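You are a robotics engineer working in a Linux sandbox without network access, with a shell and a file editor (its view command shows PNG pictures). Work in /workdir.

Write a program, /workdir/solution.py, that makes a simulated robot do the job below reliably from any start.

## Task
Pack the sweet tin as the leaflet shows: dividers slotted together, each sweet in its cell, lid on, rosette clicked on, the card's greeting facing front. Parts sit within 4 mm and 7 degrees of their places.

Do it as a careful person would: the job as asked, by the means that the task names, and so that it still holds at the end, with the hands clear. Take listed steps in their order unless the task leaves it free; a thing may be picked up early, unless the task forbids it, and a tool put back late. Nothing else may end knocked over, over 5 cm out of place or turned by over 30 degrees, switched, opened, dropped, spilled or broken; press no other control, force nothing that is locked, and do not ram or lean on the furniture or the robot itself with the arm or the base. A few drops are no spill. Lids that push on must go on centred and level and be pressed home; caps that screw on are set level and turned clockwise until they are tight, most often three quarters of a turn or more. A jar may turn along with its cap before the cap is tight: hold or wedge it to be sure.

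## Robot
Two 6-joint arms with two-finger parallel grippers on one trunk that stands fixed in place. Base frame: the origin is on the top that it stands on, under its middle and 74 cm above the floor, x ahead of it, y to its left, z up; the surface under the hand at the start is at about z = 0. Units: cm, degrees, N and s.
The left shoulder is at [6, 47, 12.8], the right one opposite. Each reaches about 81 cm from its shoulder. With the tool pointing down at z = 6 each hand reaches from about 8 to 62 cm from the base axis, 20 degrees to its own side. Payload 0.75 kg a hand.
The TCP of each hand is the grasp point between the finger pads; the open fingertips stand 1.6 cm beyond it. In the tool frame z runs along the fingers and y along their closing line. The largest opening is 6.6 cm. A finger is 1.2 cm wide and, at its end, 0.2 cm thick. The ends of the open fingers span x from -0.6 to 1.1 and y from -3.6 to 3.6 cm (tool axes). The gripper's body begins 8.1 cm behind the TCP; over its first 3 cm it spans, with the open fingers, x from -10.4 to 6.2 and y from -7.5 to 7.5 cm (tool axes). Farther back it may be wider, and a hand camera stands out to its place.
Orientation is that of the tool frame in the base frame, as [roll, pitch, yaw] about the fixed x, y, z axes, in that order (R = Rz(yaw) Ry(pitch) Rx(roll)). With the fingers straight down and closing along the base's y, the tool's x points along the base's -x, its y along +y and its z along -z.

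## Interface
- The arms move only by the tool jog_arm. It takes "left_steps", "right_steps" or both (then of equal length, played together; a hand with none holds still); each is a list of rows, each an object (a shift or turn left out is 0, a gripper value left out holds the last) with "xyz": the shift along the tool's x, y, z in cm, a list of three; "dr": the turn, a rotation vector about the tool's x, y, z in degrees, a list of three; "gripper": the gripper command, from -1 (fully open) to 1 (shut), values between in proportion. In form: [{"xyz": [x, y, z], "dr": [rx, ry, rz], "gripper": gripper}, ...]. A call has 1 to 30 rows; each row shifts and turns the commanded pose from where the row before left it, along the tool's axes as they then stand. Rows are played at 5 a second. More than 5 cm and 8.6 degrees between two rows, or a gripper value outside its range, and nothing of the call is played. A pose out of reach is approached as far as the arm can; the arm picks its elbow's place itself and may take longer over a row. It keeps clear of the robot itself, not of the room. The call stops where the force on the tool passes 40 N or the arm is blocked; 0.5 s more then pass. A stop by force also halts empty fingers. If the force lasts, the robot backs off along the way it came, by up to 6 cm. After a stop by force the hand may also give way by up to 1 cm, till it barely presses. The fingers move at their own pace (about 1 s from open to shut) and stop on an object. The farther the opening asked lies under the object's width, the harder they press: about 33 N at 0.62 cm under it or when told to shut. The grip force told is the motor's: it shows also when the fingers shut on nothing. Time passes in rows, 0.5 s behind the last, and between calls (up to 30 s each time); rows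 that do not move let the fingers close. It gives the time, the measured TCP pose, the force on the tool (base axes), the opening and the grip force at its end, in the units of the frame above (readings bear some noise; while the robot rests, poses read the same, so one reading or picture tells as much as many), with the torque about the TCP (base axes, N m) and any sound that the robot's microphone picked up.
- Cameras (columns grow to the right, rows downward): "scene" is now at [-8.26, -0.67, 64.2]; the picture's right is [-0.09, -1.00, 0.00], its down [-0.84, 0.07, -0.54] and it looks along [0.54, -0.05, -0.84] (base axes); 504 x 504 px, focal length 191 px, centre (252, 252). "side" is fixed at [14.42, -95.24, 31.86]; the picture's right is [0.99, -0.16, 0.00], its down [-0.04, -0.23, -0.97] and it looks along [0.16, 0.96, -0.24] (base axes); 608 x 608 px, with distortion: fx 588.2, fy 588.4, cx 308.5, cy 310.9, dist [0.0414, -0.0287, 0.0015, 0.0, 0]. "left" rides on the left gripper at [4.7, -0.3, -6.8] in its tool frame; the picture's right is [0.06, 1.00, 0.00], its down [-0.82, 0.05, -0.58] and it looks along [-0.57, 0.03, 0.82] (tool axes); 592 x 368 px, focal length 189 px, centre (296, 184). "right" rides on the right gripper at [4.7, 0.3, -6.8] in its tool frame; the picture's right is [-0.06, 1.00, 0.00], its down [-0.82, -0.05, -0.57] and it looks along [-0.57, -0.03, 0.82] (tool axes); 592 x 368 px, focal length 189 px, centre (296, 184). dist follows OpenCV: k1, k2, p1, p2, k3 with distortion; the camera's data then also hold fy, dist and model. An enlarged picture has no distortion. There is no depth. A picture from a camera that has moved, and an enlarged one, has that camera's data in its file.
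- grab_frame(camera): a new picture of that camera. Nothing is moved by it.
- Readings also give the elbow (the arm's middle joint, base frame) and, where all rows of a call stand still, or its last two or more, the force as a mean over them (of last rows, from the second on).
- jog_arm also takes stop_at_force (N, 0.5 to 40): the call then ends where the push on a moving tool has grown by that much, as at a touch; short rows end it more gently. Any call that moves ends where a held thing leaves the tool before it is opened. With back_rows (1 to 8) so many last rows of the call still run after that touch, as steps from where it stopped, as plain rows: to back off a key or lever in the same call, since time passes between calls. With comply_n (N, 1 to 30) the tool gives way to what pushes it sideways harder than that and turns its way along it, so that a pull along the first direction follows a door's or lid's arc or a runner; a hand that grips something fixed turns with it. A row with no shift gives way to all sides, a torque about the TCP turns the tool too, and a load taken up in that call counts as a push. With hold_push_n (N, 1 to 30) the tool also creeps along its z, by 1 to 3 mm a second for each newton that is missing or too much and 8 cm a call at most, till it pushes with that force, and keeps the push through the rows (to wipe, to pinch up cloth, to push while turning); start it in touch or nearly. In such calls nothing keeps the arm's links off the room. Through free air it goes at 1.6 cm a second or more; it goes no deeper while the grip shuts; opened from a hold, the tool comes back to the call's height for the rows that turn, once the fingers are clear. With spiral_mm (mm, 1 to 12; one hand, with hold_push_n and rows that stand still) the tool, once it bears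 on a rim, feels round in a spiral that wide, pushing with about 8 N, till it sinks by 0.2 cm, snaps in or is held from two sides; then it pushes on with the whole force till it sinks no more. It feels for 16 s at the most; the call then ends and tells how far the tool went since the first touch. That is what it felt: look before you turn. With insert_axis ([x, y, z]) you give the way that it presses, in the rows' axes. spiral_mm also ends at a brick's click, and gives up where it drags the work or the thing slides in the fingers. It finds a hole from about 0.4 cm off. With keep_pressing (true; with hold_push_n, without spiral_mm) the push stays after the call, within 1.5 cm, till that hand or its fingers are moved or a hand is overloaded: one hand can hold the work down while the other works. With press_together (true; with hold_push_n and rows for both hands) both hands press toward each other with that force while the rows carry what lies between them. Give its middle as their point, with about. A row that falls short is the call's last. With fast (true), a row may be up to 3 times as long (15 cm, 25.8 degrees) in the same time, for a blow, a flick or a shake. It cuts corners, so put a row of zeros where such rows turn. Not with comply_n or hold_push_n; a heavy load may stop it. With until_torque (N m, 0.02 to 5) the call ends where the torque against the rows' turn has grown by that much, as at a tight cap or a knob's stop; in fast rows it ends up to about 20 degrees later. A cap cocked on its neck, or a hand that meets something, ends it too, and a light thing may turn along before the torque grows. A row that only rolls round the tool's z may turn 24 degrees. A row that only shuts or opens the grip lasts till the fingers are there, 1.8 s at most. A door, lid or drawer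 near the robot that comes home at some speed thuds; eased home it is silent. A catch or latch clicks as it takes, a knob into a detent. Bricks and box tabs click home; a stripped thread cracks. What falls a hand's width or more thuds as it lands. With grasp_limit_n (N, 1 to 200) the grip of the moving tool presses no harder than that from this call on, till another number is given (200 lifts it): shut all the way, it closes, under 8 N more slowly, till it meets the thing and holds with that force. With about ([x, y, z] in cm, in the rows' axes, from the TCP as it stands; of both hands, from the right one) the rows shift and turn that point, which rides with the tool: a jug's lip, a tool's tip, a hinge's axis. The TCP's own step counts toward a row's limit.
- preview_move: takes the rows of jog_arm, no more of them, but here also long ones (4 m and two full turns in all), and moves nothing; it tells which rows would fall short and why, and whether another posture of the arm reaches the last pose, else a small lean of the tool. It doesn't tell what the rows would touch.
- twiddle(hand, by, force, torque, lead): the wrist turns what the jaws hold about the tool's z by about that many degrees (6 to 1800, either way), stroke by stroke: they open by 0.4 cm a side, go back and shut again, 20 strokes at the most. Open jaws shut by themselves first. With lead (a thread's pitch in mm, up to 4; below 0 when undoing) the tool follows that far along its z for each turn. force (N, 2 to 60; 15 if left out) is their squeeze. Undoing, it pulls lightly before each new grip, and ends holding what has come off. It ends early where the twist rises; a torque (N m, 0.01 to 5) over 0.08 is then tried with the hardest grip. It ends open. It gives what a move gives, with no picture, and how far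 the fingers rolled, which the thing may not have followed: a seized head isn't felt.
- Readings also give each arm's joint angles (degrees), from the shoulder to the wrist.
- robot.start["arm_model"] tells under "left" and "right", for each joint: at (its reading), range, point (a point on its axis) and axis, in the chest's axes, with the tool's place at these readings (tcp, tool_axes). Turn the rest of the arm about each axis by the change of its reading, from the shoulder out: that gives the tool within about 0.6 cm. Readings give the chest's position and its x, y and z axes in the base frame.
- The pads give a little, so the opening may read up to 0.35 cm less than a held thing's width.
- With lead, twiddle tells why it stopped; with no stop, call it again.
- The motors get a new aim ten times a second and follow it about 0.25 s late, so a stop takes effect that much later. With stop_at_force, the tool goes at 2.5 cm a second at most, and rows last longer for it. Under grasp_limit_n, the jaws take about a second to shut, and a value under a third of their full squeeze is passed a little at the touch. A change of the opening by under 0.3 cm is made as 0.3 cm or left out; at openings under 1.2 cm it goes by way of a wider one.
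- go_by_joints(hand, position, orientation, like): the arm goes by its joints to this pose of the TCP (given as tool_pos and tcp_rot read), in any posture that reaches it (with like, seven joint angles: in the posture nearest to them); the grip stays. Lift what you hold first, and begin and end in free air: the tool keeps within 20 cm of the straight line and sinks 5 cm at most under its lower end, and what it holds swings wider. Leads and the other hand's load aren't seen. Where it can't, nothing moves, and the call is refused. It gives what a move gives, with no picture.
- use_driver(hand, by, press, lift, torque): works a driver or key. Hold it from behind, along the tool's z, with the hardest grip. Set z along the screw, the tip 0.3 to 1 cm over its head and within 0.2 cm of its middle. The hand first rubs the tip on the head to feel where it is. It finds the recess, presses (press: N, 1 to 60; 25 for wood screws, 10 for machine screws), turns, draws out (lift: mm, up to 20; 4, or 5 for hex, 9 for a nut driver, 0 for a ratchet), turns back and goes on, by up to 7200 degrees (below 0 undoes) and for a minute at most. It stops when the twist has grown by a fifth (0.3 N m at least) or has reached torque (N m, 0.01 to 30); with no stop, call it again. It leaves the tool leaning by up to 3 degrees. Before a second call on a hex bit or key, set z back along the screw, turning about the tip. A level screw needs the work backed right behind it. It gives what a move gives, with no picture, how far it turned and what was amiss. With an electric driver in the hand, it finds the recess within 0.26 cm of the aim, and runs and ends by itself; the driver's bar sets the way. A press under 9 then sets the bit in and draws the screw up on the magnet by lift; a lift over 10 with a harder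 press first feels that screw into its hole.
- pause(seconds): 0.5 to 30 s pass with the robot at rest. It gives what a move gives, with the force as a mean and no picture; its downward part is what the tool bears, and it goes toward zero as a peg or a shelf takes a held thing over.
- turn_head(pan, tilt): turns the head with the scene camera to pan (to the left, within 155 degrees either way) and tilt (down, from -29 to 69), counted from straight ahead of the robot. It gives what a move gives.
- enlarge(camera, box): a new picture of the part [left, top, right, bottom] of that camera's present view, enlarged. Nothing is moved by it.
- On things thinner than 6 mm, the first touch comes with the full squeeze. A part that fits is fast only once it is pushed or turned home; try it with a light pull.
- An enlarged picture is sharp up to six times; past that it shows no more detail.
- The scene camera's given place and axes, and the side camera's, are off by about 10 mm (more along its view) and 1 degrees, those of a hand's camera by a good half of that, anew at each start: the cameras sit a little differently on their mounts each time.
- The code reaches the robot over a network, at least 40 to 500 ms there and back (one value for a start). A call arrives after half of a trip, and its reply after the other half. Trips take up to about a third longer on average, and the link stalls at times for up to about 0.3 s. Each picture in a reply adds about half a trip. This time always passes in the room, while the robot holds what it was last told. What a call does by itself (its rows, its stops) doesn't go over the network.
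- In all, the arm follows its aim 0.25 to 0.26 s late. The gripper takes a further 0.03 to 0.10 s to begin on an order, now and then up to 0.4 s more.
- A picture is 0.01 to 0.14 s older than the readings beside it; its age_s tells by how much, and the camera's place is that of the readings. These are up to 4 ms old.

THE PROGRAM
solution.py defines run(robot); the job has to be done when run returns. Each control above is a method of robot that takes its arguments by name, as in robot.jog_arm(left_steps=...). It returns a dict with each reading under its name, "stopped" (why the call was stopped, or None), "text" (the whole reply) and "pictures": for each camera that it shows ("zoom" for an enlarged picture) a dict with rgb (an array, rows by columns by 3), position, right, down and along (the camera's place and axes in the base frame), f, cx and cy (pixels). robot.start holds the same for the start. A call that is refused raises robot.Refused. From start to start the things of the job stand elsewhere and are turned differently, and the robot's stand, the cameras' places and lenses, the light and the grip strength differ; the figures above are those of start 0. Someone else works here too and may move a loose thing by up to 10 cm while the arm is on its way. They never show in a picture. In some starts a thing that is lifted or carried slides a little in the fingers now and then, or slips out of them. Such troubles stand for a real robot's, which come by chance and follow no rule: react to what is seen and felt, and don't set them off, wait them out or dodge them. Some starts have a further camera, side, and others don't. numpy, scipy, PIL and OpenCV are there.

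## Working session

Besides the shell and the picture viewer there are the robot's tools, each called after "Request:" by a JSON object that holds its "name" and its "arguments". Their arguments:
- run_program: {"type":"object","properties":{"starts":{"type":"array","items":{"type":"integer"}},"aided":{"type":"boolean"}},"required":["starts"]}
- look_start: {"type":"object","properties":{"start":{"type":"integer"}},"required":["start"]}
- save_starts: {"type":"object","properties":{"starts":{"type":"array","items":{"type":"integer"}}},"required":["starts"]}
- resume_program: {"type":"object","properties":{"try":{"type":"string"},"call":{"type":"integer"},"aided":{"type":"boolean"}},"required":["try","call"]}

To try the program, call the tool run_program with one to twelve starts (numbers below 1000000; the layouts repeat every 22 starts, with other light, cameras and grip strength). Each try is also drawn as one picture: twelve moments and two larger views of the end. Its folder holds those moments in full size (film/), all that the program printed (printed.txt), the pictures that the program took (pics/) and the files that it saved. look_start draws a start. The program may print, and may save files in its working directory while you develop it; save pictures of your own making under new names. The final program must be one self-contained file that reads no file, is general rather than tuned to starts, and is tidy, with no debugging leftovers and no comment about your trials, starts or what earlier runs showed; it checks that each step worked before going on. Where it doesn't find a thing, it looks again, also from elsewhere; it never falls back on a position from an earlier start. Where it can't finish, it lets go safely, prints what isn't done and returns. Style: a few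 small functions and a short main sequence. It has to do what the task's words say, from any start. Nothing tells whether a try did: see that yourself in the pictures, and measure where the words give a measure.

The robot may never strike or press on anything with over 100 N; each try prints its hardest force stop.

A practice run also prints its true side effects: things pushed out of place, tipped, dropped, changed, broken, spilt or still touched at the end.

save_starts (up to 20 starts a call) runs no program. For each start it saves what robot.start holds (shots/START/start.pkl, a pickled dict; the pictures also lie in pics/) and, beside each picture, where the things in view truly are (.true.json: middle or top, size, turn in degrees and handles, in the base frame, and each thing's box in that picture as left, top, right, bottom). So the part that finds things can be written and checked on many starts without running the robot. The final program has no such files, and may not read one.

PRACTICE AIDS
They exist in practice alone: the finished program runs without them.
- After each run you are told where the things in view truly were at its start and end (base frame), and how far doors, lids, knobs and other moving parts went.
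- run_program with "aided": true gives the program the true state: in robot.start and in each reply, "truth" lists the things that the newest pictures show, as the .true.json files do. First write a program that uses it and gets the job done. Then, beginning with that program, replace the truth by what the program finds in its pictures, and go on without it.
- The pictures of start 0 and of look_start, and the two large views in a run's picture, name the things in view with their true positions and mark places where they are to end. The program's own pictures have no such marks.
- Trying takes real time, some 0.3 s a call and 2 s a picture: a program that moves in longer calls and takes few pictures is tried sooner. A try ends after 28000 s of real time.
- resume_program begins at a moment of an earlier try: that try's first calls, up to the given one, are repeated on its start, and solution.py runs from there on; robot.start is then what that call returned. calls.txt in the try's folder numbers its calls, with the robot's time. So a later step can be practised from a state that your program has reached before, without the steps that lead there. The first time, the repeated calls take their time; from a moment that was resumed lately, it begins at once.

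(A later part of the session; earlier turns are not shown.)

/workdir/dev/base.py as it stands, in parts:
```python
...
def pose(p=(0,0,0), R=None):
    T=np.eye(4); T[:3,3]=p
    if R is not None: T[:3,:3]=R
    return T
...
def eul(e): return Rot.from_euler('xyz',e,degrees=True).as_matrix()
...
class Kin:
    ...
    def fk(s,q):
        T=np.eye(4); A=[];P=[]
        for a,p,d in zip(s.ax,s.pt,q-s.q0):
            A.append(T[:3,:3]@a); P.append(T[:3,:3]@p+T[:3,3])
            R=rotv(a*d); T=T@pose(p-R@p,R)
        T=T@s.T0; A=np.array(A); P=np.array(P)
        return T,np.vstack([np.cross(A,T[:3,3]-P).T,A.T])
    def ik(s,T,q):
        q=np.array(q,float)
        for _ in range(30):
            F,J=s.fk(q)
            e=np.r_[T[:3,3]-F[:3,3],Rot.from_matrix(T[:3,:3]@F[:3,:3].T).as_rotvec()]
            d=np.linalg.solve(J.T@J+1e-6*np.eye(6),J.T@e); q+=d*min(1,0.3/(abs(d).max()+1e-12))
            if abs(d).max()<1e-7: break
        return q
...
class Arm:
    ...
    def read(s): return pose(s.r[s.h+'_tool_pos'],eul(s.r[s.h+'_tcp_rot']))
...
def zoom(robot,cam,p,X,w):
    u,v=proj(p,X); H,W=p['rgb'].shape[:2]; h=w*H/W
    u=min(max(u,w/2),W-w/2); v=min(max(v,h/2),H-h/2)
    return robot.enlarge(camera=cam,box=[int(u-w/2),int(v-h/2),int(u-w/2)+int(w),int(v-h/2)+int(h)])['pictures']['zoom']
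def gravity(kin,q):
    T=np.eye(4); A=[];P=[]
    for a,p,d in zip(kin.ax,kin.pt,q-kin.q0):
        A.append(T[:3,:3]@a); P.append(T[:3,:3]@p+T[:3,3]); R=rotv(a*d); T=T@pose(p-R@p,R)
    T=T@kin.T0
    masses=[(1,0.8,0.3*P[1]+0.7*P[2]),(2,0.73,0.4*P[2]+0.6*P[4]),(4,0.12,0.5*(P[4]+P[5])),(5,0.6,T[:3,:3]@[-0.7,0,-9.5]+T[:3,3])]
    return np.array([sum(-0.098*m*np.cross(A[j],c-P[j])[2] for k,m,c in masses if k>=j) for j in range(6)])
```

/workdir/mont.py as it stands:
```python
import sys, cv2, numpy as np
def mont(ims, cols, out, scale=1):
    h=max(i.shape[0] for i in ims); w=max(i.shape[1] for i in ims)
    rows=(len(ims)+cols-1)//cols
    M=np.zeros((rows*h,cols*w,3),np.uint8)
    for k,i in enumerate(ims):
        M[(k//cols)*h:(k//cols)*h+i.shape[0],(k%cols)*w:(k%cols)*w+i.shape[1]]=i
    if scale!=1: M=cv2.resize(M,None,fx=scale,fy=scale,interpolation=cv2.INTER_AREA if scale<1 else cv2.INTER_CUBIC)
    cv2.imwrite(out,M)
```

```bash
cd /workdir; cat dev/fit.py; ls dev; cat dev/mont.py
```

```text
import numpy as np, cv2
from scipy.spatial.transform import Rotation as Rot
from base import pose, rotv, inv, vec
class View:
    def __init__(s,p):
        s.rgb=p['rgb'].astype(np.float32); s.f=p['f']; s.c=np.array([p['cx'],p['cy']])-0.5
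        s.T=pose(p['position'],Rot.from_matrix(np.array([p['right'],p['down'],p['along']]).T).as_matrix())
    def px(s,X): return s.c+s.f*X[...,:2]/np.maximum(X[...,2:],0.3)
    def sample(s,uv):
        uv=uv.astype(np.float32)
        return cv2.remap(s.rgb,uv[...,0],uv[...,1],cv2.INTER_LINEAR,borderMode=cv2.BORDER_REPLICATE)
def tr(T,X): return X@T[:3,:3].T+T[:3,3]
def box(x,y,z): return np.array([[a,b,c] for a in x for b in y for c in z],float)
def clip(P,near=0.8):
    ok=P[:,2]>near
    if ok.all() or not ok.any(): return P[ok]
    A=P[ok][:,None];B=P[~ok][None]
    return np.vstack([P[ok],(A+(B-A)*(near-A[...,2:])/(B[...,2:]-A[...,2:])).reshape(-1,3)])
def outline(view,parts,T,step=4,hide=()):
    """points (object frame) and outward picture normals on the union silhouette of convex parts"""
    H,W=view.rgb.shape[:2]; hulls=[];X=[];N=[];own=[]
    for k,P in enumerate(list(parts)+list(hide)):
        C=clip(tr(T,P))
        if len(C)<3: continue
        uv=view.px(C); i=cv2.convexHull(uv.astype(np.float32),returnPoints=False)[:,0]
        if len(i)<3: continue
        a=uv[i]; d=np.roll(a,-1,0)-a; L=np.linalg.norm(d,axis=1)+1e-9; n=np.stack([d[:,1],-d[:,0]],1)/L[:,None]
        n*=np.sign(((a-a.mean(0))*n).sum())
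        hulls.append((k,n,(a*n).sum(1)))
        if k>=len(parts): continue
        cum=np.r_[0,np.cumsum(L)]; t=np.arange(step/2,cum[-1],step); e=np.searchsorted(cum,t)-1; w=((t-cum[e])/L[e])[:,None]
        A=C[i][e];B=np.roll(C[i],-1,0)[e]; wa=(1-w)/A[:,2:]; wb=w/B[:,2:]
        X.append((A*wa+B*wb)/(wa+wb)); N.append(n[e]); own.append(np.full(len(e),k))
    if not X: return np.zeros((0,3)),np.zeros((0,2)),np.zeros(0,int)
    X=np.vstack(X);N=np.vstack(N);own=np.concatenate(own); uv=view.px(X)
    ok=(uv>3).all(1)&(uv<[W-4,H-4]).all(1); X,N,own,uv=X[ok],N[ok],own[ok],uv[ok]
    ok=np.ones(len(X),bool)
    for k,n,c in hulls: ok&=(own==k)|(((uv+N)@n.T-c).max(1)>1)
    return tr(inv(T),X[ok]),N[ok],own[ok]
def find_edges(view,uv,N,score,reach,veto=None):
    """offset along N of the best inside->outside fall of score; nan where none"""
    t=np.arange(-reach-3,reach+3.01,0.5)
    C=view.sample(uv[:,None]+N[:,None]*t[None,:,None]); S=score(C)
    k=3
    fall=S[:,:-2*k]-S[:,2*k:]; tt=t[k:-k]
    good=(S[:,:-2*k]>0)&(S[:,2*k:]<0)
    j=np.argmax(np.where(good,np.minimum(fall,0.8*fall.max(1,keepdims=True))*(1.5-abs(tt)/(reach+2))+0.05*fall,0),1); r=np.arange(len(uv)); ok=good[r,j]
    j=np.clip(j+k,4,len(t)-5)
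    for _ in range(2):
        win=C[r[:,None],j[:,None]+np.arange(-4,5)]; d=win[:,0]-win[:,-1]
        a=((win-win[:,-1:])*d[:,None]).sum(2)/((d*d).sum(1)[:,None]+1e-6)
        off=t[j]-2+0.5*(np.clip(a,0,1).sum(1)-0.5)
        j=np.clip(np.round((off-t[0])*2).astype(int),4,len(t)-5)
    if veto is not None: ok&=~veto(win[:,-1])
    return np.where(ok,off,np.nan)
def solve(fun,x,scale,prior=None,iters=4):
    x=np.array(x,float)
    for _ in range(iters):
        r=fun(x); J=np.stack([(fun(x+1e-4*e)-r)/1e-4 for e in np.eye(len(x))],1)
        w=1/(1+(r/scale)**2)**2; A=J.T@(J*w[:,None]); b=J.T@(r*w)
        if prior is not None: A=A+np.diag(1/prior**2); b=b+x/prior**2
        x-=np.linalg.solve(A+1e-9*np.eye(len(x)),b)
    return x,A
def move(x): return pose(x[:3],rotv(np.radians(x[3:])))
def fit(view,shape,T0,score,reaches=(24,12,6,3,2),prior=(2,2,2,5,5,5),veto=None):
    x=np.zeros(6); prior=np.array(prior,float)
    for reach in reaches:
        T=T0@move(x); X,N,_=outline(view,shape(inv(T)[:3,3]),T); uv=view.px(tr(T,X))
        off=find_edges(view,uv,N,score,reach,veto); ok=np.isfinite(off); n=len(X)
        X,N,d=X[ok],N[ok],((uv*N).sum(1)+off)[ok]
        fun=lambda x:(view.px(tr(T0@move(x),X))*N).sum(1)-d
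        x,A=solve(fun,x,reach*0.5,prior)
    r=fun(x)
    return T0@move(x),dict(n=n,inl=int((abs(r)<1).sum()),rms=float(np.sqrt(np.mean(r[abs(r)<1]**2))),X=X,N=N,d=d,r=r,A=A)
def red(C): return (C[...,0]-1.25*C[...,1]-2)/(C.sum(-1)+30)
def dark(C): return C.max(-1)<55
def tin_shape(eye,L=11.3,W=8.55,H=4.15,t=0.28,fl=0.2):
    P=[]
    for s in (-1,1):
        P.append(box([s*L,s*(L-t)],[-W,W],[0 if s*eye[0]>L else fl,H]))
        P.append(box([-L,L],[s*W,s*(W-t)],[0 if s*eye[1]>W else fl,H]))
    return P
def draw(view,T,info,scale=2):
    im=cv2.resize(view.rgb[...,::-1].astype(np.uint8),None,fx=scale,fy=scale,interpolation=cv2.INTER_CUBIC)
    uv=view.px(tr(T,info['X']))
    for p,r in zip(uv,info['r']): cv2.circle(im,tuple(np.round(((p+0.5)*scale-0.5)).astype(int).tolist()),1,(0,255,0) if abs(r)<0.5 else (255,255,0) if r>0 else (255,0,255),-1)
    return im
def shape_fit(views,Ts,shape,p0,score,reaches=(12,8,5,3,2,2),veto=None,pprior=0.3,prior=(2,2,2,5,5,5)):
    """joint fit of shape parameters and one pose per view (numerical, through vertex weights)"""
    from scipy.optimize import nnls
    p=np.array(p0,float); xs=np.zeros((len(views),6)); npar=len(p)
    for reach in reaches:
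        data=[]
        for v,T0,x in zip(views,Ts,xs):
            T=T0@move(x); eye=inv(T)[:3,3]; parts=shape(eye,*p); X,N,own=outline(v,parts,T); uv=v.px(tr(T,X))
            off=find_edges(v,uv,N,score,reach,veto); ok=np.isfinite(off)
            X,N,d,own=X[ok],N[ok],((uv*N).sum(1)+off)[ok],own[ok]
            dP=[[(a-b)/1e-3 for a,b in zip(shape(eye,*(p+1e-3*e)),parts)] for e in np.eye(npar)]
            D=np.zeros((len(X),3,npar))
            for i,(Xi,k) in enumerate(zip(X,own)):
                w=nnls(np.vstack([parts[k].T,np.ones(len(parts[k]))*10]),np.r_[Xi,10])[0]
                for j in range(npar): D[i,:,j]=w@dP[j][k]
            data.append((X,N,d,D))
        pc=p.copy()
        def fun(z):
            return np.concatenate([(v.px(tr(T0@move(z[npar+6*i:npar+6*i+6]),X+D@(z[:npar]+np.array(p0)-pc)))*N).sum(1)-d for i,(v,T0,(X,N,d,D)) in enumerate(zip(views,Ts,data))])
        z,A=solve(fun,np.r_[p-p0,xs.ravel()],reach*0.5,np.r_[np.ones(npar)*pprior,np.tile(prior,len(views))])
        p=z[:npar]+p0; xs=z[npar:].reshape(-1,6); r=fun(z)
        print(reach,np.round(p,3),len(r),(abs(r)<1).sum(),np.sqrt(np.mean(r[abs(r)<1]**2)).round(3))
    return p,[T0@move(x) for T0,x in zip(Ts,xs)]
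__pycache__
base.py
fit.pycat: dev/mont.py: No such file or directory
```

```bash
cd /workdir; cat mont.py; python -c "
import pickle
for s in (9,2):
    log=pickle.load(open(f'runs/007_start{s}/log.pkl','rb'))
    for n,k,r,_ in log[:3]:
        print(n,k); print(r['text'][:1500])
"
```

```text
import sys, cv2, numpy as np
def mont(ims, cols, out, scale=1):
    h=max(i.shape[0] for i in ims); w=max(i.shape[1] for i in ims)
    rows=(len(ims)+cols-1)//cols
    M=np.zeros((rows*h,cols*w,3),np.uint8)
    for k,i in enumerate(ims):
        M[(k//cols)*h:(k//cols)*h+i.shape[0],(k%cols)*w:(k%cols)*w+i.shape[1]]=i
    if scale!=1: M=cv2.resize(M,None,fx=scale,fy=scale,interpolation=cv2.INTER_AREA if scale<1 else cv2.INTER_CUBIC)
    cv2.imwrite(out,M)
start {}
time: 0.0
left_tool_pos: [32.82, 13.38, 24.6]
left_tcp_rot: [179.4, -0.5, 180.0]
left_ft_force: [0.1, -0.2, 0.0]
left_moment: [0.05, 0.02, -0.02]
left_grip_width: 6.6
left_finger_force: 0.1
left_joint angles: [51.4, 15.2, 0.0, 66.4, 0.1, 99.2, 51.3]
left_elbow: [14.5, 36.41, 40.19]
right_tool_pos: [30.82, -17.37, 24.26]
right_tcp_rot: [-179.6, -0.4, -179.9]
right_ft_force: [-0.6, -0.2, -0.3]
right_moment: [0.02, 0.03, 0.01]
right_grip_width: 6.6
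right_finger_force: 0.1
right_joint angles: [50.0, 5.8, 0.0, 80.1, 0.1, 94.8, 49.9]
right_elbow: [11.8, -40.09, 42.09]
chest position: [-0.01, -0.0, 12.8]
chest axes: [[1.0, 0.0004, 0.0], [-0.0004, 1.0, 0.0], [0.0, 0.0, 1.0]]
head pan, tilt: [-1.6, 56.5]
go_by_joints {'hand': 'left', 'position': [28.0, 62.0, 26.0], 'orientation': [-180.0, 1.2722218725854067e-14, -149.99999999999997]}
time: 2.3
left_tool_pos: [37.16, 51.97, 26.09]
left_tcp_rot: [-180.0, -1.5, -158.0]
left_ft_force: [-9.7, -0.8, -4.1]
left_moment: [0.08, -0.57, 0.28]
left_grip_width: 6.6
left_finger_force: 0.0
left_joint angles: [-9.3, -7.1, 0.0, 91.8, 0.4, 96.7, 12.7]
left_elbow: [8.19, 47.4, 43.3]
right_tool_pos: [30.78, -17.34, 24.27]
right_tcp_rot: [-179.7, -0.6, -179.9]
right_ft_force: [-1.3, -0.9, -2.9]
right_moment: [0.03, -0.05, 0.01]
right_grip_width: 6.6
right_finger_force: 0.0
right_joint angles: [50.0, 5.8, 0.0, 80.0, 0.3, 94.8, 49.9]
right_elbow: [11.8, -40.09, 42.09]
chest position: [-0.01, -0.0, 12.8]
chest axes: [[1.0, 0.0001, 0.0001], [-0.0001, 1.0, 0.0], [-0.0001, 0.0, 1.0]]
head pan, tilt: [-1.6, 56.5]
stops so far: 1, the hardest at 103 N
stopped (left hand): the force on the tool passed its limit at 103 N (the readings are from after the stop); the commanded pose is now the measured one
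go_by_joints {'hand': 'right', 'position': [28.0, -62.0, 26.0], 'orientation': [180.0, 0.0, 150.00000000000003]}
time: 5.0
left_tool_pos: [37.25, 51.81, 26.1]
left_tcp_rot: [-179.9, -1.6, -158.1]
left_ft_force: [-11.6, -0.6, -3.4]
left_moment: [0.01, -0.83, 0.49]
left_grip_width: 6.6
left_finger_force: 0.1
left_joint angles: [-9.0, -7.0, 0.0, 91.7, 0.5, 96.8, 12.8]
left_elbow: [8.32, 47.4, 43.29]
right_tool_pos: [28.45, -62.16, 25.32]
right_tcp_rot: [179.9, -1.3, 150.3]
right_ft_force: [6.1, -3.9, 2.8]
right_moment: [-0.09, -0.14, -0.01]
right_grip_width: 6.6
right_finger_force: 0.0
right_joint angles: [-34.0, -15.7, 0.0, 101.9, 0.0, 95.2, -4.3]
right_elbow: [4.01, -45.68, 43.3]
chest position: [-0.01, -0.0, 12.8]
chest axes: [[1.0, 0.0, 0.0001], [0.0, 1.0, 0.0], [-0.0001, 0.0, 1.0]]
head pan, tilt: [-1.6, 56.5]
stops so far: 1, the hardest at 103 N
start {}
time: 0.0
left_tool_pos: [34.11, 9.52, 21.56]
left_tcp_rot: [179.4, -0.4, 179.9]
left_ft_force: [-0.1, -0.8, 0.5]
left_moment: [-0.01, -0.03, 0.0]
left_grip_width: 6.61
left_finger_force: 0.1
left_joint angles: [53.1, 23.2, 0.0, 60.1, 0.0, 97.4, 53.0]
left_elbow: [16.4, 33.19, 37.99]
right_tool_pos: [30.18, -18.44, 26.64]
right_tcp_rot: [-179.6, -0.6, -179.8]
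right_ft_force: [0.5, -0.4, 0.4]
right_moment: [-0.03, 0.04, 0.05]
right_grip_width: 6.61
right_finger_force: 0.0
right_joint angles: [49.7, 3.9, 0.0, 77.9, 0.2, 99.0, 49.5]
right_elbow: [11.19, -40.89, 42.29]
chest position: [-0.01, 0.0, 12.79]
chest axes: [[1.0, 0.0, 0.0], [0.0, 1.0, 0.0], [0.0, 0.0, 1.0]]
head pan, tilt: [-5.7, 65.4]
go_by_joints {'hand': 'left', 'position': [28.0, 62.0, 26.0], 'orientation': [-180.0, 1.2722218725854067e-14, -149.99999999999997]}
time: 2.5
left_tool_pos: [34.11, 54.53, 25.2]
left_tcp_rot: [-178.3, -1.7, -169.1]
left_ft_force: [-6.3, -2.5, -3.2]
left_moment: [0.16, -0.06, -0.19]
left_grip_width: 6.61
left_finger_force: 0.1
left_joint angles: [-16.1, -11.6, 0.0, 98.2, 1.6, 95.3, -5.1]
left_elbow: [5.81, 46.98, 43.4]
right_tool_pos: [30.19, -18.44, 26.64]
right_tcp_rot: [-179.6, -0.6, -179.9]
right_ft_force: [-1.5, 0.0, -1.3]
right_moment: [-0.03, -0.05, -0.04]
right_grip_width: 6.61
right_finger_force: 0.1
right_joint angles: [49.6, 3.9, 0.0, 77.9, 0.3, 99.0, 49.5]
right_elbow: [11.19, -40.89, 42.29]
chest position: [-0.01, 0.0, 12.79]
chest axes: [[1.0, 0.0001, 0.0], [-0.0001, 1.0, 0.0], [0.0, 0.0, 1.0]]
head pan, tilt: [-5.7, 65.4]
stops so far: 1, the hardest at 48 N
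stopped (left hand): the force on the tool passed its limit at 48 N (the readings are from after the stop); the commanded pose is now the measured one
go_by_joints {'hand': 'right', 'position': [28.0, -62.0, 26.0], 'orientation': [180.0, 0.0, 150.00000000000003]}
time: 5.0
left_tool_pos: [34.24, 54.55, 25.22]
left_tcp_rot: [-178.3, -1.8, -168.9]
left_ft_force: [-5.3, -2.2, -3.2]
left_moment: [0.14, 0.01, -0.13]
left_grip_width: 6.61
left_finger_force: 0.1
left_joint angles: [-16.0, -11.4, 0.0, 98.0, 1.5, 95.3, -4.8]
left_elbow: [5.9, 47.0, 43.39]
right_tool_pos: [28.31, -62.12, 25.42]
right_tcp_rot: [-180.0, -1.5, 150.0]
right_ft_force: [5.5, -3.9, 4.3]
right_moment: [0.12, 0.22, -0.01]
right_grip_width: 6.61
right_finger_force: 0.0
right_joint angles: [-34.0, -15.8, 0.0, 101.8, -0.1, 95.6, -4.1]
right_elbow: [3.99, -45.6, 43.3]
chest position: [-0.01, 0.0, 12.79]
chest axes: [[1.0, 0.0, 0.0], [0.0, 1.0, 0.0], [0.0, 0.0, 1.0]]
head pan, tilt: [-5.7, 65.4]
stops so far: 1, the hardest at 48 N
```

View /workdir/runs/007_start9/film.png

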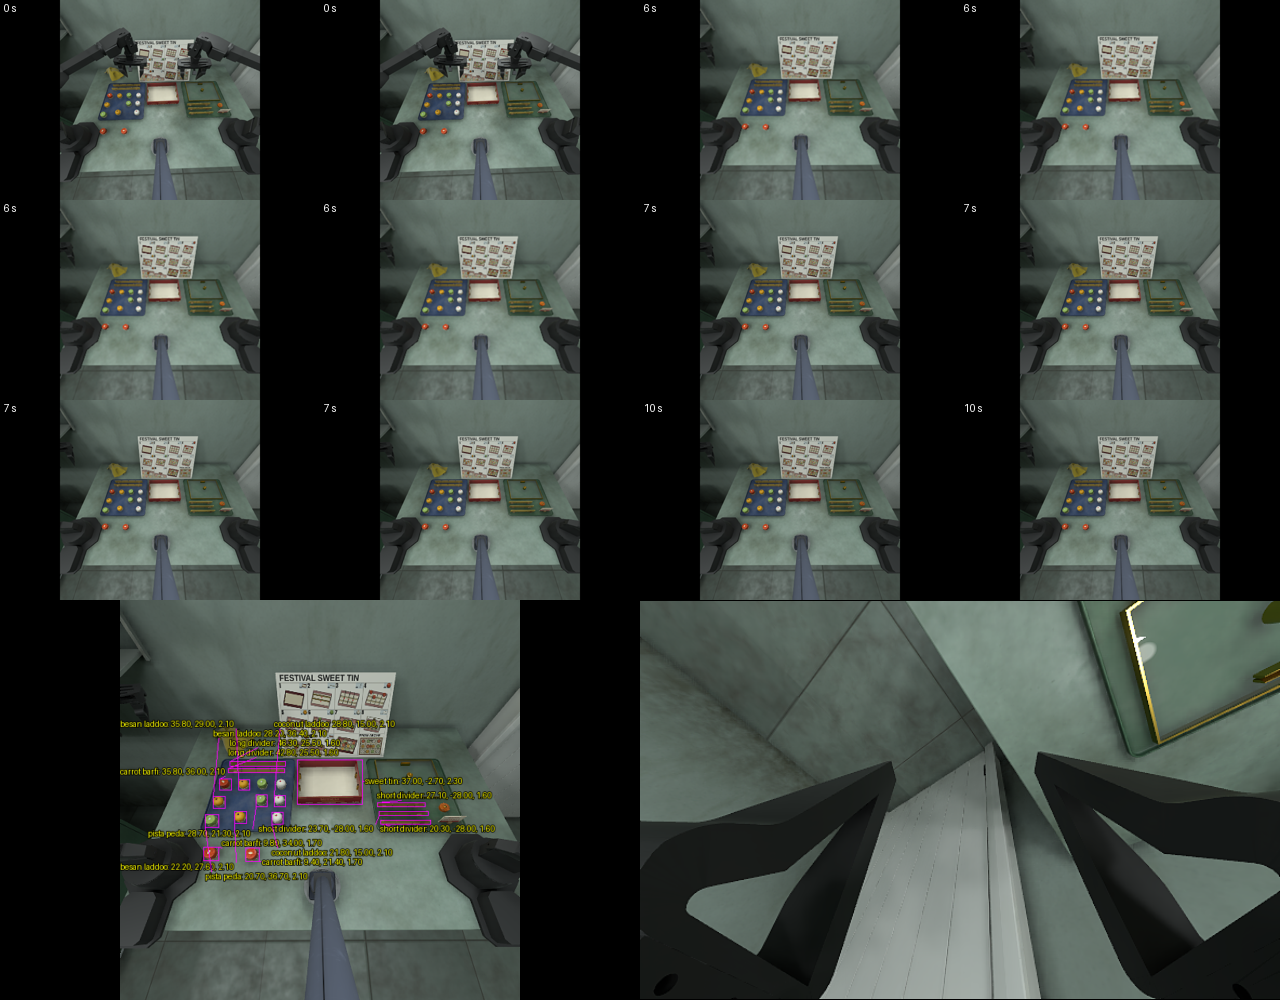

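```bash
cd /workdir; ls runs/007_start9/film runs/007_start9/pics runs/007_start2/film; python -c "
import cv2
from mont import mont
a=cv2.imread('runs/007_start9/pics/'+sorted(__import__('os').listdir('runs/007_start9/pics'))[1]) 
import glob
fs=[sorted(glob.glob(f'runs/007_start{s}/pics/*scene.png'))[-1] for s in (9,2)]
print(fs)
ims=[cv2.convertScaleAbs(cv2.imread(f),alpha=1.6) for f in fs]
mont(ims,2,'v/a.png',1.5)
"
```

```text
runs/007_start2/film:
00_0s.png
01_0s.png
02_6s.png
03_6s.png
04_6s.png
05_6s.png
06_6s.png
07_6s.png
08_6s.png
09_6s.png
10_8s.png
11_8s.png

runs/007_start9/film:
00_0s.png
01_0s.png
02_6s.png
03_6s.png
04_6s.png
05_6s.png
06_7s.png
07_7s.png
08_7s.png
09_7s.png
10_10s.png
11_10s.png

runs/007_start9/pics:
000_left.json
000_left.png
000_right.json
000_right.png
000_scene.json
000_scene.png
000_side.json
000_side.png
005_scene.json
005_scene.png
006_zoom.json
006_zoom.png
007_zoom.json
007_zoom.png
008_zoom.json
008_zoom.png
009_zoom.json
009_zoom.png
010_zoom.json
010_zoom.png
011_zoom.json
011_zoom.png
['runs/007_start9/pics/005_scene.png', 'runs/007_start2/pics/005_scene.png']
```

View /workdir/v/a.png

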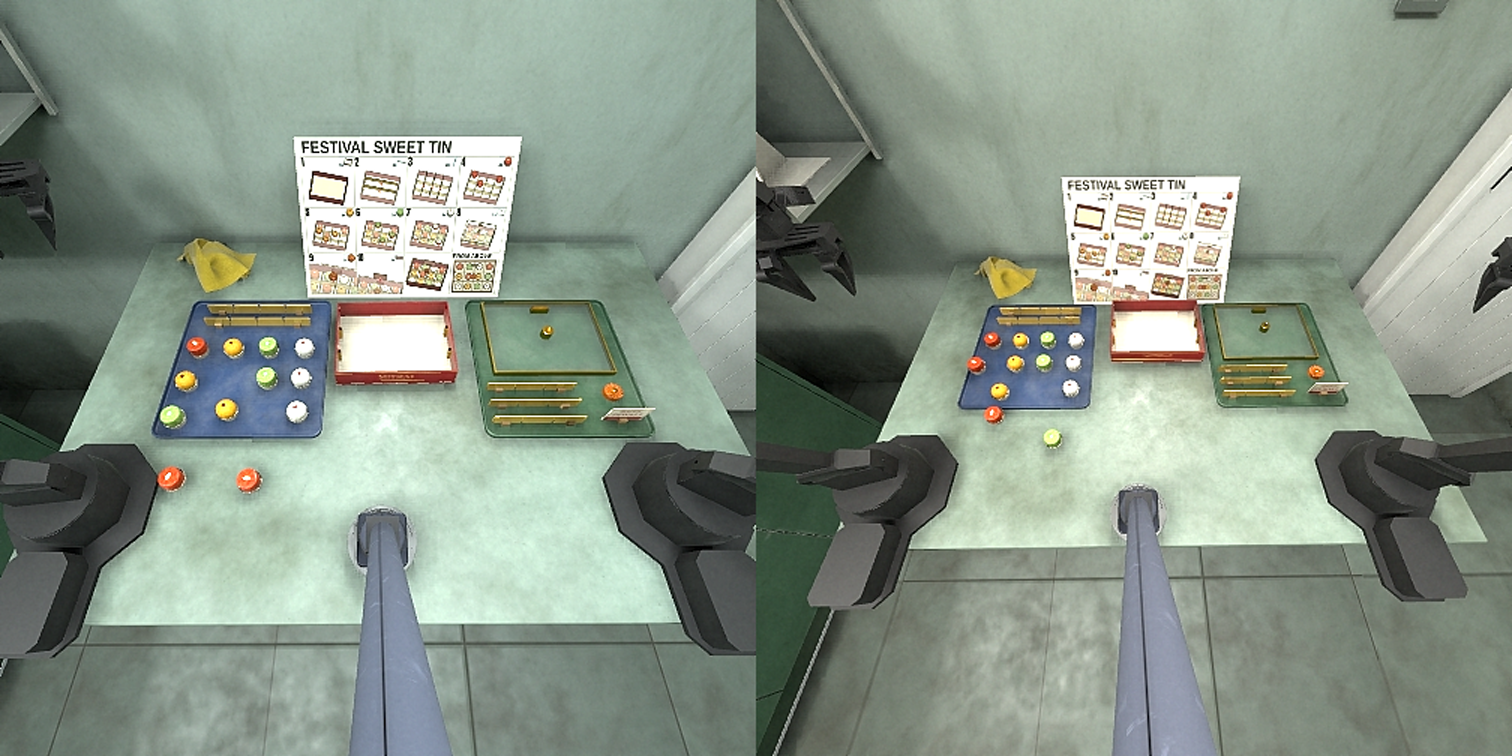

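```bash
cd /workdir
python -c "
import cv2,glob
from mont import mont
fs=sorted(glob.glob('runs/007_start9/pics/*zoom.png'))
mont([cv2.imread(f) for f in fs],3,'v/a.png',1)
"
```

```text
(no output)
```

View /workdir/v/a.png

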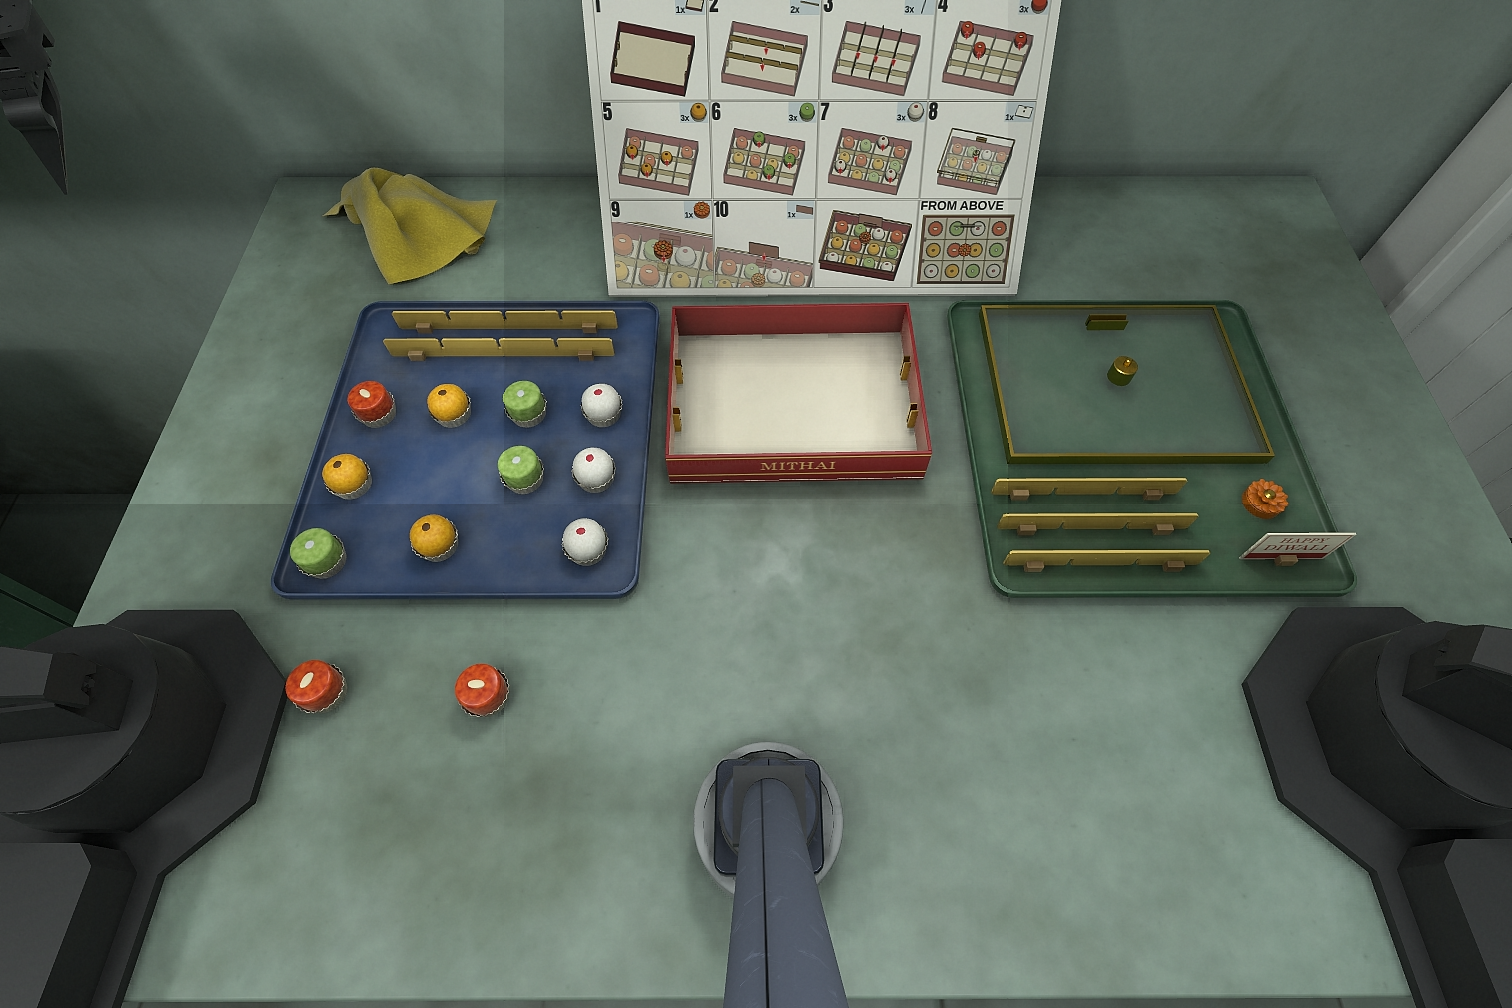

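```bash
cd /workdir; python -c "
import pickle,json,glob,numpy as np
s=pickle.load(open('shots/0/start.pkl','rb'))
m=s['arm_model']['left']; print(m['range']); print(s['arm_model']['right']['range']); print(np.round(m['point'],1).tolist())
for n in range(22):
    T={}
    for f in glob.glob(f'shots/{n}/pics/*.true.json'):
        d=json.load(open(f))
        if n==0 and 'scene' in f: print(str(d)[:500])
        for t in (d if isinstance(d,list) else d.get('things',[])):
            T[(t['name'],tuple(t.get('middle',t.get('top'))))]=t
    st=[(k[0][:3],k[1][:2],round(float(np.hypot(k[1][0]-6,k[1][1]-47)),1)) for k in T if k[1][2]<1.9 and 'div' not in k[0]]
    print(n,len(T),[k[1][:2] for k in T if 'tin' in k[0]],st)
"
```

```text
[[-175.0, 175.0], [-104.0, 70.0], [0.0, 0.0], [2.0, 178.0], [-175.0, 175.0], [-105.0, 126.0], [-175.0, 175.0]]
[[-175.0, 175.0], [-104.0, 70.0], [0.0, 0.0], [2.0, 178.0], [-175.0, 175.0], [-105.0, 126.0], [-175.0, 175.0]]
[[6.0, 47.0, -4.8], [6.0, 47.0, 0.0], [6.0, 47.0, 0.0], [16.9, 32.2, 24.5], [28.7, 16.3, 27.2], [34.5, 8.3, 28.6], [34.4, 8.4, 18.2]]Traceback (most recent call last):
  File "<string>", line 11, in <module>
    T[(t['name'],tuple(t.get('middle',t.get('top'))))]=t
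                 ~~~~~^^^^^^^^^^^^^^^^^^^^^^^^^^^^^^
TypeError: 'NoneType' object is not iterable
```

```bash
cd /workdir; python -c "
import json,glob
for f in glob.glob('shots/0/pics/*.true.json'): print(f, open(f).read()[:600])"
```

```text
shots/0/pics/000_side.true.json {"time_s": 0.0, "things": [{"name": "sweet tin", "centre": [37.6, -2.7, 2.3], "size": [22.6, 17.1, 4.6], "yaw": -90.0, "tilt": 0, "foot_top_z": [0.0, 4.6], "box": [294, 313, 429, 385]}, {"name": "long divider", "centre": [42.8, 25.5, 1.6], "size": [21.8, 0.2, 2.4], "yaw": -90.0, "tilt": 0, "foot_top_z": [0.4, 2.8], "box": [335, 292, 358, 314]}, {"name": "long divider", "centre": [46.3, 25.5, 1.6], "size": [21.8, 0.2, 2.4], "yaw": -90.0, "tilt": 0, "foot_top_z": [0.4, 2.8], "box": [349, 291, 376, 313]}, {"name": "short divider", "centre": [20.2, -27.6, 1.6], "size": [16.3, 0.2, 2.4], "yaw": -90
shots/0/pics/000_scene.true.json {"time_s": 0.0, "things": [{"name": "sweet tin", "centre": [37.6, -2.7, 2.3], "size": [22.6, 17.1, 4.6], "yaw": -90.0, "tilt": 0, "foot_top_z": [0.0, 4.6], "box": [216, 218, 277, 262]}, {"name": "long divider", "centre": [42.8, 25.5, 1.6], "size": [21.8, 0.2, 2.4], "yaw": -90.0, "tilt": 0, "foot_top_z": [0.4, 2.8], "box": [148, 230, 203, 238]}, {"name": "long divider", "centre": [46.3, 25.5, 1.6], "size": [21.8, 0.2, 2.4], "yaw": -90.0, "tilt": 0, "foot_top_z": [0.4, 2.8], "box": [149, 224, 204, 231]}, {"name": "short divider", "centre": [20.2, -27.6, 1.6], "size": [16.3, 0.2, 2.4], "yaw": -90
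shots/0/pics/000_right.true.json {"time_s": 0.0, "things": [{"name": "sweet tin", "centre": [37.6, -2.7, 2.3], "size": [22.6, 17.1, 4.6], "yaw": -90.0, "tilt": 0, "foot_top_z": [0.0, 4.6], "box": [342, 28, 568, 167]}, {"name": "long divider", "centre": [42.8, 25.5, 1.6], "size": [21.8, 0.2, 2.4], "yaw": -90.0, "tilt": 0, "foot_top_z": [0.4, 2.8], "box": [514, 131, 592, 140]}, {"name": "long divider", "centre": [46.3, 25.5, 1.6], "size": [21.8, 0.2, 2.4], "yaw": -90.0, "tilt": 0, "foot_top_z": [0.4, 2.8], "box": [502, 150, 592, 159]}, {"name": "short divider", "centre": [20.2, -27.6, 1.6], "size": [16.3, 0.2, 2.4], "yaw": -90.
shots/0/pics/000_left.true.json {"time_s": 0.0, "things": [{"name": "sweet tin", "centre": [37.6, -2.7, 2.3], "size": [22.6, 17.1, 4.6], "yaw": -90.0, "tilt": 0, "foot_top_z": [0.0, 4.6], "box": [103, 43, 316, 189]}, {"name": "long divider", "centre": [42.8, 25.5, 1.6], "size": [21.8, 0.2, 2.4], "yaw": -90.0, "tilt": 0, "foot_top_z": [0.4, 2.8], "box": [340, 161, 479, 181]}, {"name": "long divider", "centre": [46.3, 25.5, 1.6], "size": [21.8, 0.2, 2.4], "yaw": -90.0, "tilt": 0, "foot_top_z": [0.4, 2.8], "box": [336, 178, 466, 198]}, {"name": "short divider", "centre": [20.2, -27.6, 1.6], "size": [16.3, 0.2, 2.4], "yaw": -90.
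```

```bash
cd /workdir; python -c "
import pickle,json,glob,numpy as np
for n in range(22):
    T={}
    for f in glob.glob(f'shots/{n}/pics/*.true.json'):
        for t in json.load(open(f))['things']:
            T[(t['name'],tuple(t['centre']))]=t
    st=[(k[0][:3],k[1][:2],round(float(np.hypot(k[1][0]-6,k[1][1]-47)),1)) for k in T if k[1][2]<1.9 and 'div' not in k[0]]
    print(n,len(T),[(k[1][:2],T[k]['yaw']) for k in T if 'tin' in k[0]],[(k[1][:2],T[k]['yaw']) for k in T if 'long' in k[0]][:1],st)
"
```

```text
0 16 [((37.6, -2.7), -90.0)] [((42.8, 25.5), -90.0)] [('pis', (8.5, 23.3), 23.8), ('car', (15.1, 19.5), 29.0), ('bes', (11.7, 30.7), 17.3)]
1 16 [((36.3, -5.4), -90.0)] [((42.8, 25.5), -90.0)] [('car', (14.6, 28.6), 20.3), ('pis', (9.3, 18.5), 28.7), ('pis', (6.3, 32.1), 14.9)]
2 16 [((43.6, -5.3), -90.0)] [((47.8, 25.5), -90.0)] [('pis', (14.8, 17.6), 30.7), ('car', (20.3, 31.1), 21.4)]
3 16 [((40.2, 1.2), 3.0)] [((47.8, 30.5), -90.0)] [('pis', (18.9, 41.8), 13.9), ('car', (12.7, 32.5), 16.0), ('bes', (19.0, 35.2), 17.6), ('pis', (16.8, 25.3), 24.2)]
4 16 [((41.6, 0.9), -94.0)] [((47.8, 30.5), -90.0)] [('car', (19.5, 43.6), 13.9), ('pis', (12.4, 24.6), 23.3), ('car', (20.2, 30.8), 21.5)]
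5 16 [((39.9, -3.4), -92.0)] [((47.8, 25.5), -90.0)] [('car', (15.3, 36.1), 14.3), ('bes', (11.5, 23.2), 24.4)]
6 16 [((43.1, 1.7), -89.0)] [((47.8, 30.5), -90.0)] [('car', (13.9, 25.9), 22.5), ('bes', (17.9, 34.0), 17.6)]
7 16 [((37.0, -2.5), -91.0)] [((42.8, 25.5), -90.0)] [('car', (9.9, 30.8), 16.7), ('car', (15.4, 23.7), 25.1)]
8 16 [((42.7, 1.1), -91.0)] [((47.8, 30.5), -90.0)] [('car', (12.1, 35.4), 13.1), ('bes', (14.5, 26.8), 21.9)]
9 16 [((37.0, -2.7), -89.0)] [((42.8, 25.5), -90.0)] [('car', (9.8, 34.0), 13.5), ('car', (9.4, 21.4), 25.8)]
10 16 [((36.7, -3.9), -88.0)] [((42.8, 25.5), -90.0)] [('bes', (8.9, 19.3), 27.9), ('pis', (8.8, 33.3), 14.0)]
11 16 [((41.6, -4.0), -94.0)] [((47.8, 25.5), -90.0)] [('car', (16.0, 32.2), 17.9), ('bes', (19.7, 20.2), 30.1)]
12 16 [((43.6, 1.1), -86.0)] [((47.8, 30.5), -90.0)] [('bes', (16.5, 22.7), 26.5), ('bes', (12.6, 30.5), 17.8), ('pis', (20.5, 34.8), 18.9)]
13 16 [((43.0, 5.7), -92.0)] [((47.8, 35.5), -90.0)] [('car', (14.9, 32.0), 17.4), ('car', (18.9, 50.2), 13.3)]
14 16 [((40.5, 0.9), -96.0)] [((47.8, 30.5), -90.0)] [('pis', (16.4, 28.0), 21.7), ('pis', (12.8, 36.1), 12.8)]
15 16 [((40.5, -3.3), -93.0)] [((47.8, 25.5), -90.0)] [('car', (15.6, 22.4), 26.4), ('car', (12.1, 28.5), 19.5), ('pis', (19.9, 30.1), 21.9)]
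16 16 [((43.7, 0.7), -89.0)] [((47.8, 30.5), -90.0)] [('car', (18.2, 35.3), 16.9), ('bes', (20.4, 43.6), 14.8), ('bes', (12.6, 23.1), 24.8)]
17 16 [((37.8, -4.3), -86.0)] [((42.8, 25.5), -90.0)] [('pis', (7.5, 30.3), 16.8), ('car', (9.3, 23.4), 23.8)]
18 16 [((42.4, 1.3), -90.0)] [((38.5, 39.8), 0.0)] [('car', (11.6, 32.8), 15.3), ('pis', (19.2, 40.1), 14.9), ('bes', (19.3, 24.2), 26.4)]
19 16 [((41.2, -3.6), -97.0)] [((47.8, 25.5), -90.0)] [('pis', (12.3, 20.6), 27.1), ('car', (19.8, 25.3), 25.7), ('bes', (20.3, 17.8), 32.5)]
20 16 [((34.9, -4.3), -97.0)] [((42.8, 25.5), -90.0)] [('pis', (8.4, 32.8), 14.4), ('bes', (10.3, 19.1), 28.2)]
21 16 [((40.3, 1.7), -96.0)] [((47.8, 30.5), -90.0)] [('car', (12.8, 25.6), 22.5), ('pis', (18.2, 41.2), 13.5), ('pis', (19.5, 27.7), 23.6)]
```

```bash
cd /workdir; cat > t7.py <<'E'
import sys; sys.path.insert(0,'dev')
from base import *
import glob
np.set_printoptions(precision=3,suppress=True,linewidth=160)
for f in sorted(glob.glob('runs/00[56]*/log.pkl')):
    log=pickle.load(open(f,'rb')); st=log[0][2]
    from collections import Counter
    print(f,Counter(n for n,*_ in log))
    for h in ('left','right'):
        K=Kin(st,h); D=[];off=[]
        qprev=None
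        for n,k,r,note in log:
            if h+'_tool_pos' not in r: continue
            qj=np.radians(r[h+'_joint angles'])[K.k]
            T=pose(r[h+'_tool_pos'],eul(r[h+'_tcp_rot']))
            off.append(T[:3,3]-K.fk(qj)[0][:3,3])
            q=K.ik(T,qj)
            if h in note and qprev is not None and (n=='go_by_joints' and k['hand']==h or h+'_steps' in k) and not r['stopped']:
                qc=K.ik(note[h],q); D.append(np.r_[np.degrees(qc-q),np.degrees(q-qprev),gravity(K,q)])
            qprev=q
        print(h,'tool-fk',np.mean(off,0),np.std(off,0),len(D))
        D=np.array(D)
        if len(D)<12: continue
        for j in range(6):
            m=abs(D[:,6+j])>0.4
            if m.sum()<6: continue
            s=np.sign(D[m,6+j]); g=D[m,12+j]
            A=np.c_[np.ones(m.sum()),s,g,s*abs(g)] if j in(1,2) else np.c_[np.ones(m.sum()),s]
            c=np.linalg.lstsq(A,D[m,j],rcond=None)[0]; print(j,m.sum(),c,(A@c-D[m,j]).std().round(3),g.min().round(2),g.max().round(2))
print(log[0][2]['pictures']['left'].keys(), log[0][2]['pictures']['left']['position'],log[0][2]['pictures']['left']['along'], log[0][2]['arm_model']['left'])
E
python t7.py
```

```text
runs/005_start0/log.pkl Counter({'jog_arm': 21, 'grab_frame': 12, 'go_by_joints': 8, 'enlarge': 5, 'start': 1, 'turn_head': 1})
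left tool-fk [ 0.012 -0.002  0.016] [0.024 0.02  0.029] 21
0 14 [0.024 0.153] 0.093 0.0 0.0
1 9 [-0.55  -0.05  -0.118  0.188] 0.104 2.49 7.75
2 16 [-9.083 -3.293  2.575  1.129] 0.183 3.32 3.45
3 12 [-0.05   0.217] 0.151 -0.02 0.06
4 17 [-0.039  0.29 ] 0.205 -0.03 0.09
5 17 [-0.062  0.218] 0.164 -0.0 0.0
right tool-fk [0.007 0.007 0.012] [0.016 0.019 0.023] 8
runs/006_start10/log.pkl Counter({'jog_arm': 100, 'grab_frame': 55, 'go_by_joints': 50, 'enlarge': 11, 'start': 1, 'turn_head': 1})
left tool-fk [-0.014  0.008 -0.005] [0.018 0.022 0.028] 75
0 45 [0.001 0.185] 0.093 0.0 0.0
1 45 [-0.357  0.548 -0.137  0.084] 0.182 2.51 8.16
2 53 [-0.485  0.183  0.025  0.122] 0.303 3.09 3.56
3 51 [-0.038  0.219] 0.151 -0.13 0.27
4 51 [0.013 0.199] 0.248 -0.21 0.17
5 52 [0.026 0.228] 0.157 -0.01 0.01
right tool-fk [-0.005 -0.008 -0.001] [0.019 0.018 0.025] 75
0 50 [0.008 0.131] 0.091 0.0 0.0
1 46 [-0.278  0.569 -0.149  0.089] 0.138 2.5 7.52
2 54 [-0.848  1.65   0.132 -0.31 ] 0.253 3.05 3.55
3 51 [0.041 0.233] 0.149 -0.26 0.17
4 63 [0.053 0.307] 0.209 -0.25 0.21
5 57 [0.022 0.231] 0.152 -0.01 0.01
runs/006_start7/log.pkl Counter({'jog_arm': 100, 'grab_frame': 55, 'go_by_joints': 50, 'enlarge': 11, 'start': 1, 'turn_head': 1})
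left tool-fk [ 0.008 -0.013  0.031] [0.023 0.02  0.03 ] 75
0 48 [0.007 0.172] 0.092 0.0 0.0
1 46 [-0.273  0.41  -0.164  0.12 ] 0.115 2.5 8.19
2 52 [ 1.151 -1.381 -0.454  0.579] 0.201 3.08 3.56
3 49 [-0.057  0.187] 0.143 -0.14 0.27
4 49 [0.019 0.235] 0.206 -0.21 0.17
5 56 [0.019 0.233] 0.16 -0.01 0.01
right tool-fk [ 0.01  -0.017  0.028] [0.025 0.024 0.026] 75
0 45 [-0.009  0.212] 0.076 0.0 0.0
1 45 [-0.263  0.709 -0.154  0.068] 0.095 2.51 7.55
2 54 [-0.219  0.595 -0.04  -0.015] 0.163 3.04 3.53
3 51 [0.071 0.255] 0.164 -0.25 0.17
4 62 [0.01  0.274] 0.172 -0.25 0.19
5 55 [-0.044  0.279] 0.155 -0.01 0.01
runs/006_start9/log.pkl Counter({'jog_arm': 100, 'grab_frame': 55, 'go_by_joints': 50, 'enlarge': 11, 'start': 1, 'turn_head': 1})
left tool-fk [ 0.006 -0.002 -0.007] [0.024 0.019 0.023] 75
0 48 [0.008 0.185] 0.082 0.0 0.0
1 46 [-0.197  0.459 -0.168  0.095] 0.126 2.49 8.2
2 53 [-0.898 -0.306  0.169  0.263] 0.187 3.09 3.56
3 48 [-0.069  0.225] 0.12 -0.13 0.27
4 51 [0.006 0.261] 0.2 -0.21 0.17
5 53 [0.    0.224] 0.164 -0.01 0.01
right tool-fk [ 0.009  0.018 -0.003] [0.021 0.025 0.024] 75
0 47 [0.006 0.198] 0.091 0.0 0.0
1 46 [-0.189  0.614 -0.172  0.093] 0.137 2.51 7.55
2 51 [-1.979  0.394  0.486  0.062] 0.183 3.04 3.53
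3 50 [-0.014  0.28 ] 0.154 -0.26 0.17
4 60 [0.013 0.329] 0.198 -0.25 0.2
5 54 [0.019 0.269] 0.163 -0.01 0.01
dict_keys(['position', 'right', 'down', 'along', 'f', 'cx', 'cy', 'age_s', 'rgb']) [28.17 12.95 31.47] [ 0.567  0.044 -0.822] {'at': [51.4, 15.2, 0.0, 66.43, 0.09, 99.18, 51.32], 'range': [[-175.0, 175.0], [-104.0, 70.0], [0.0, 0.0], [2.0, 178.0], [-175.0, 175.0], [-105.0, 126.0], [-175.0, 175.0]], 'point': [[6.0, 47.0, -4.8], [6.0, 47.0, 0.0], [6.0, 47.0, 0.0], [14.49, 36.36, 27.39], [26.84, 20.9, 30.31], [33.01, 13.17, 31.76], [32.91, 13.27, 21.29]], 'axis': [[0.0, 0.0, -1.0], [0.7815, 0.6239, 0.0], [0.0, 0.0, 0.0], [0.7815, 0.6239, 0.0], [-0.6173, 0.7732, -0.1456], [0.7816, 0.6237, -0.0015], [0.01, -0.0101, 0.9999]], 'slides': [False, False, False, False, False, False, False], 'tcp': [32.82, 13.37, 11.79], 'tool_axes': [[-1.0, 0.0007, 0.0092], [0.0008, 0.9999, 0.0101], [-0.0092, 0.0101, -0.9999]]}
```

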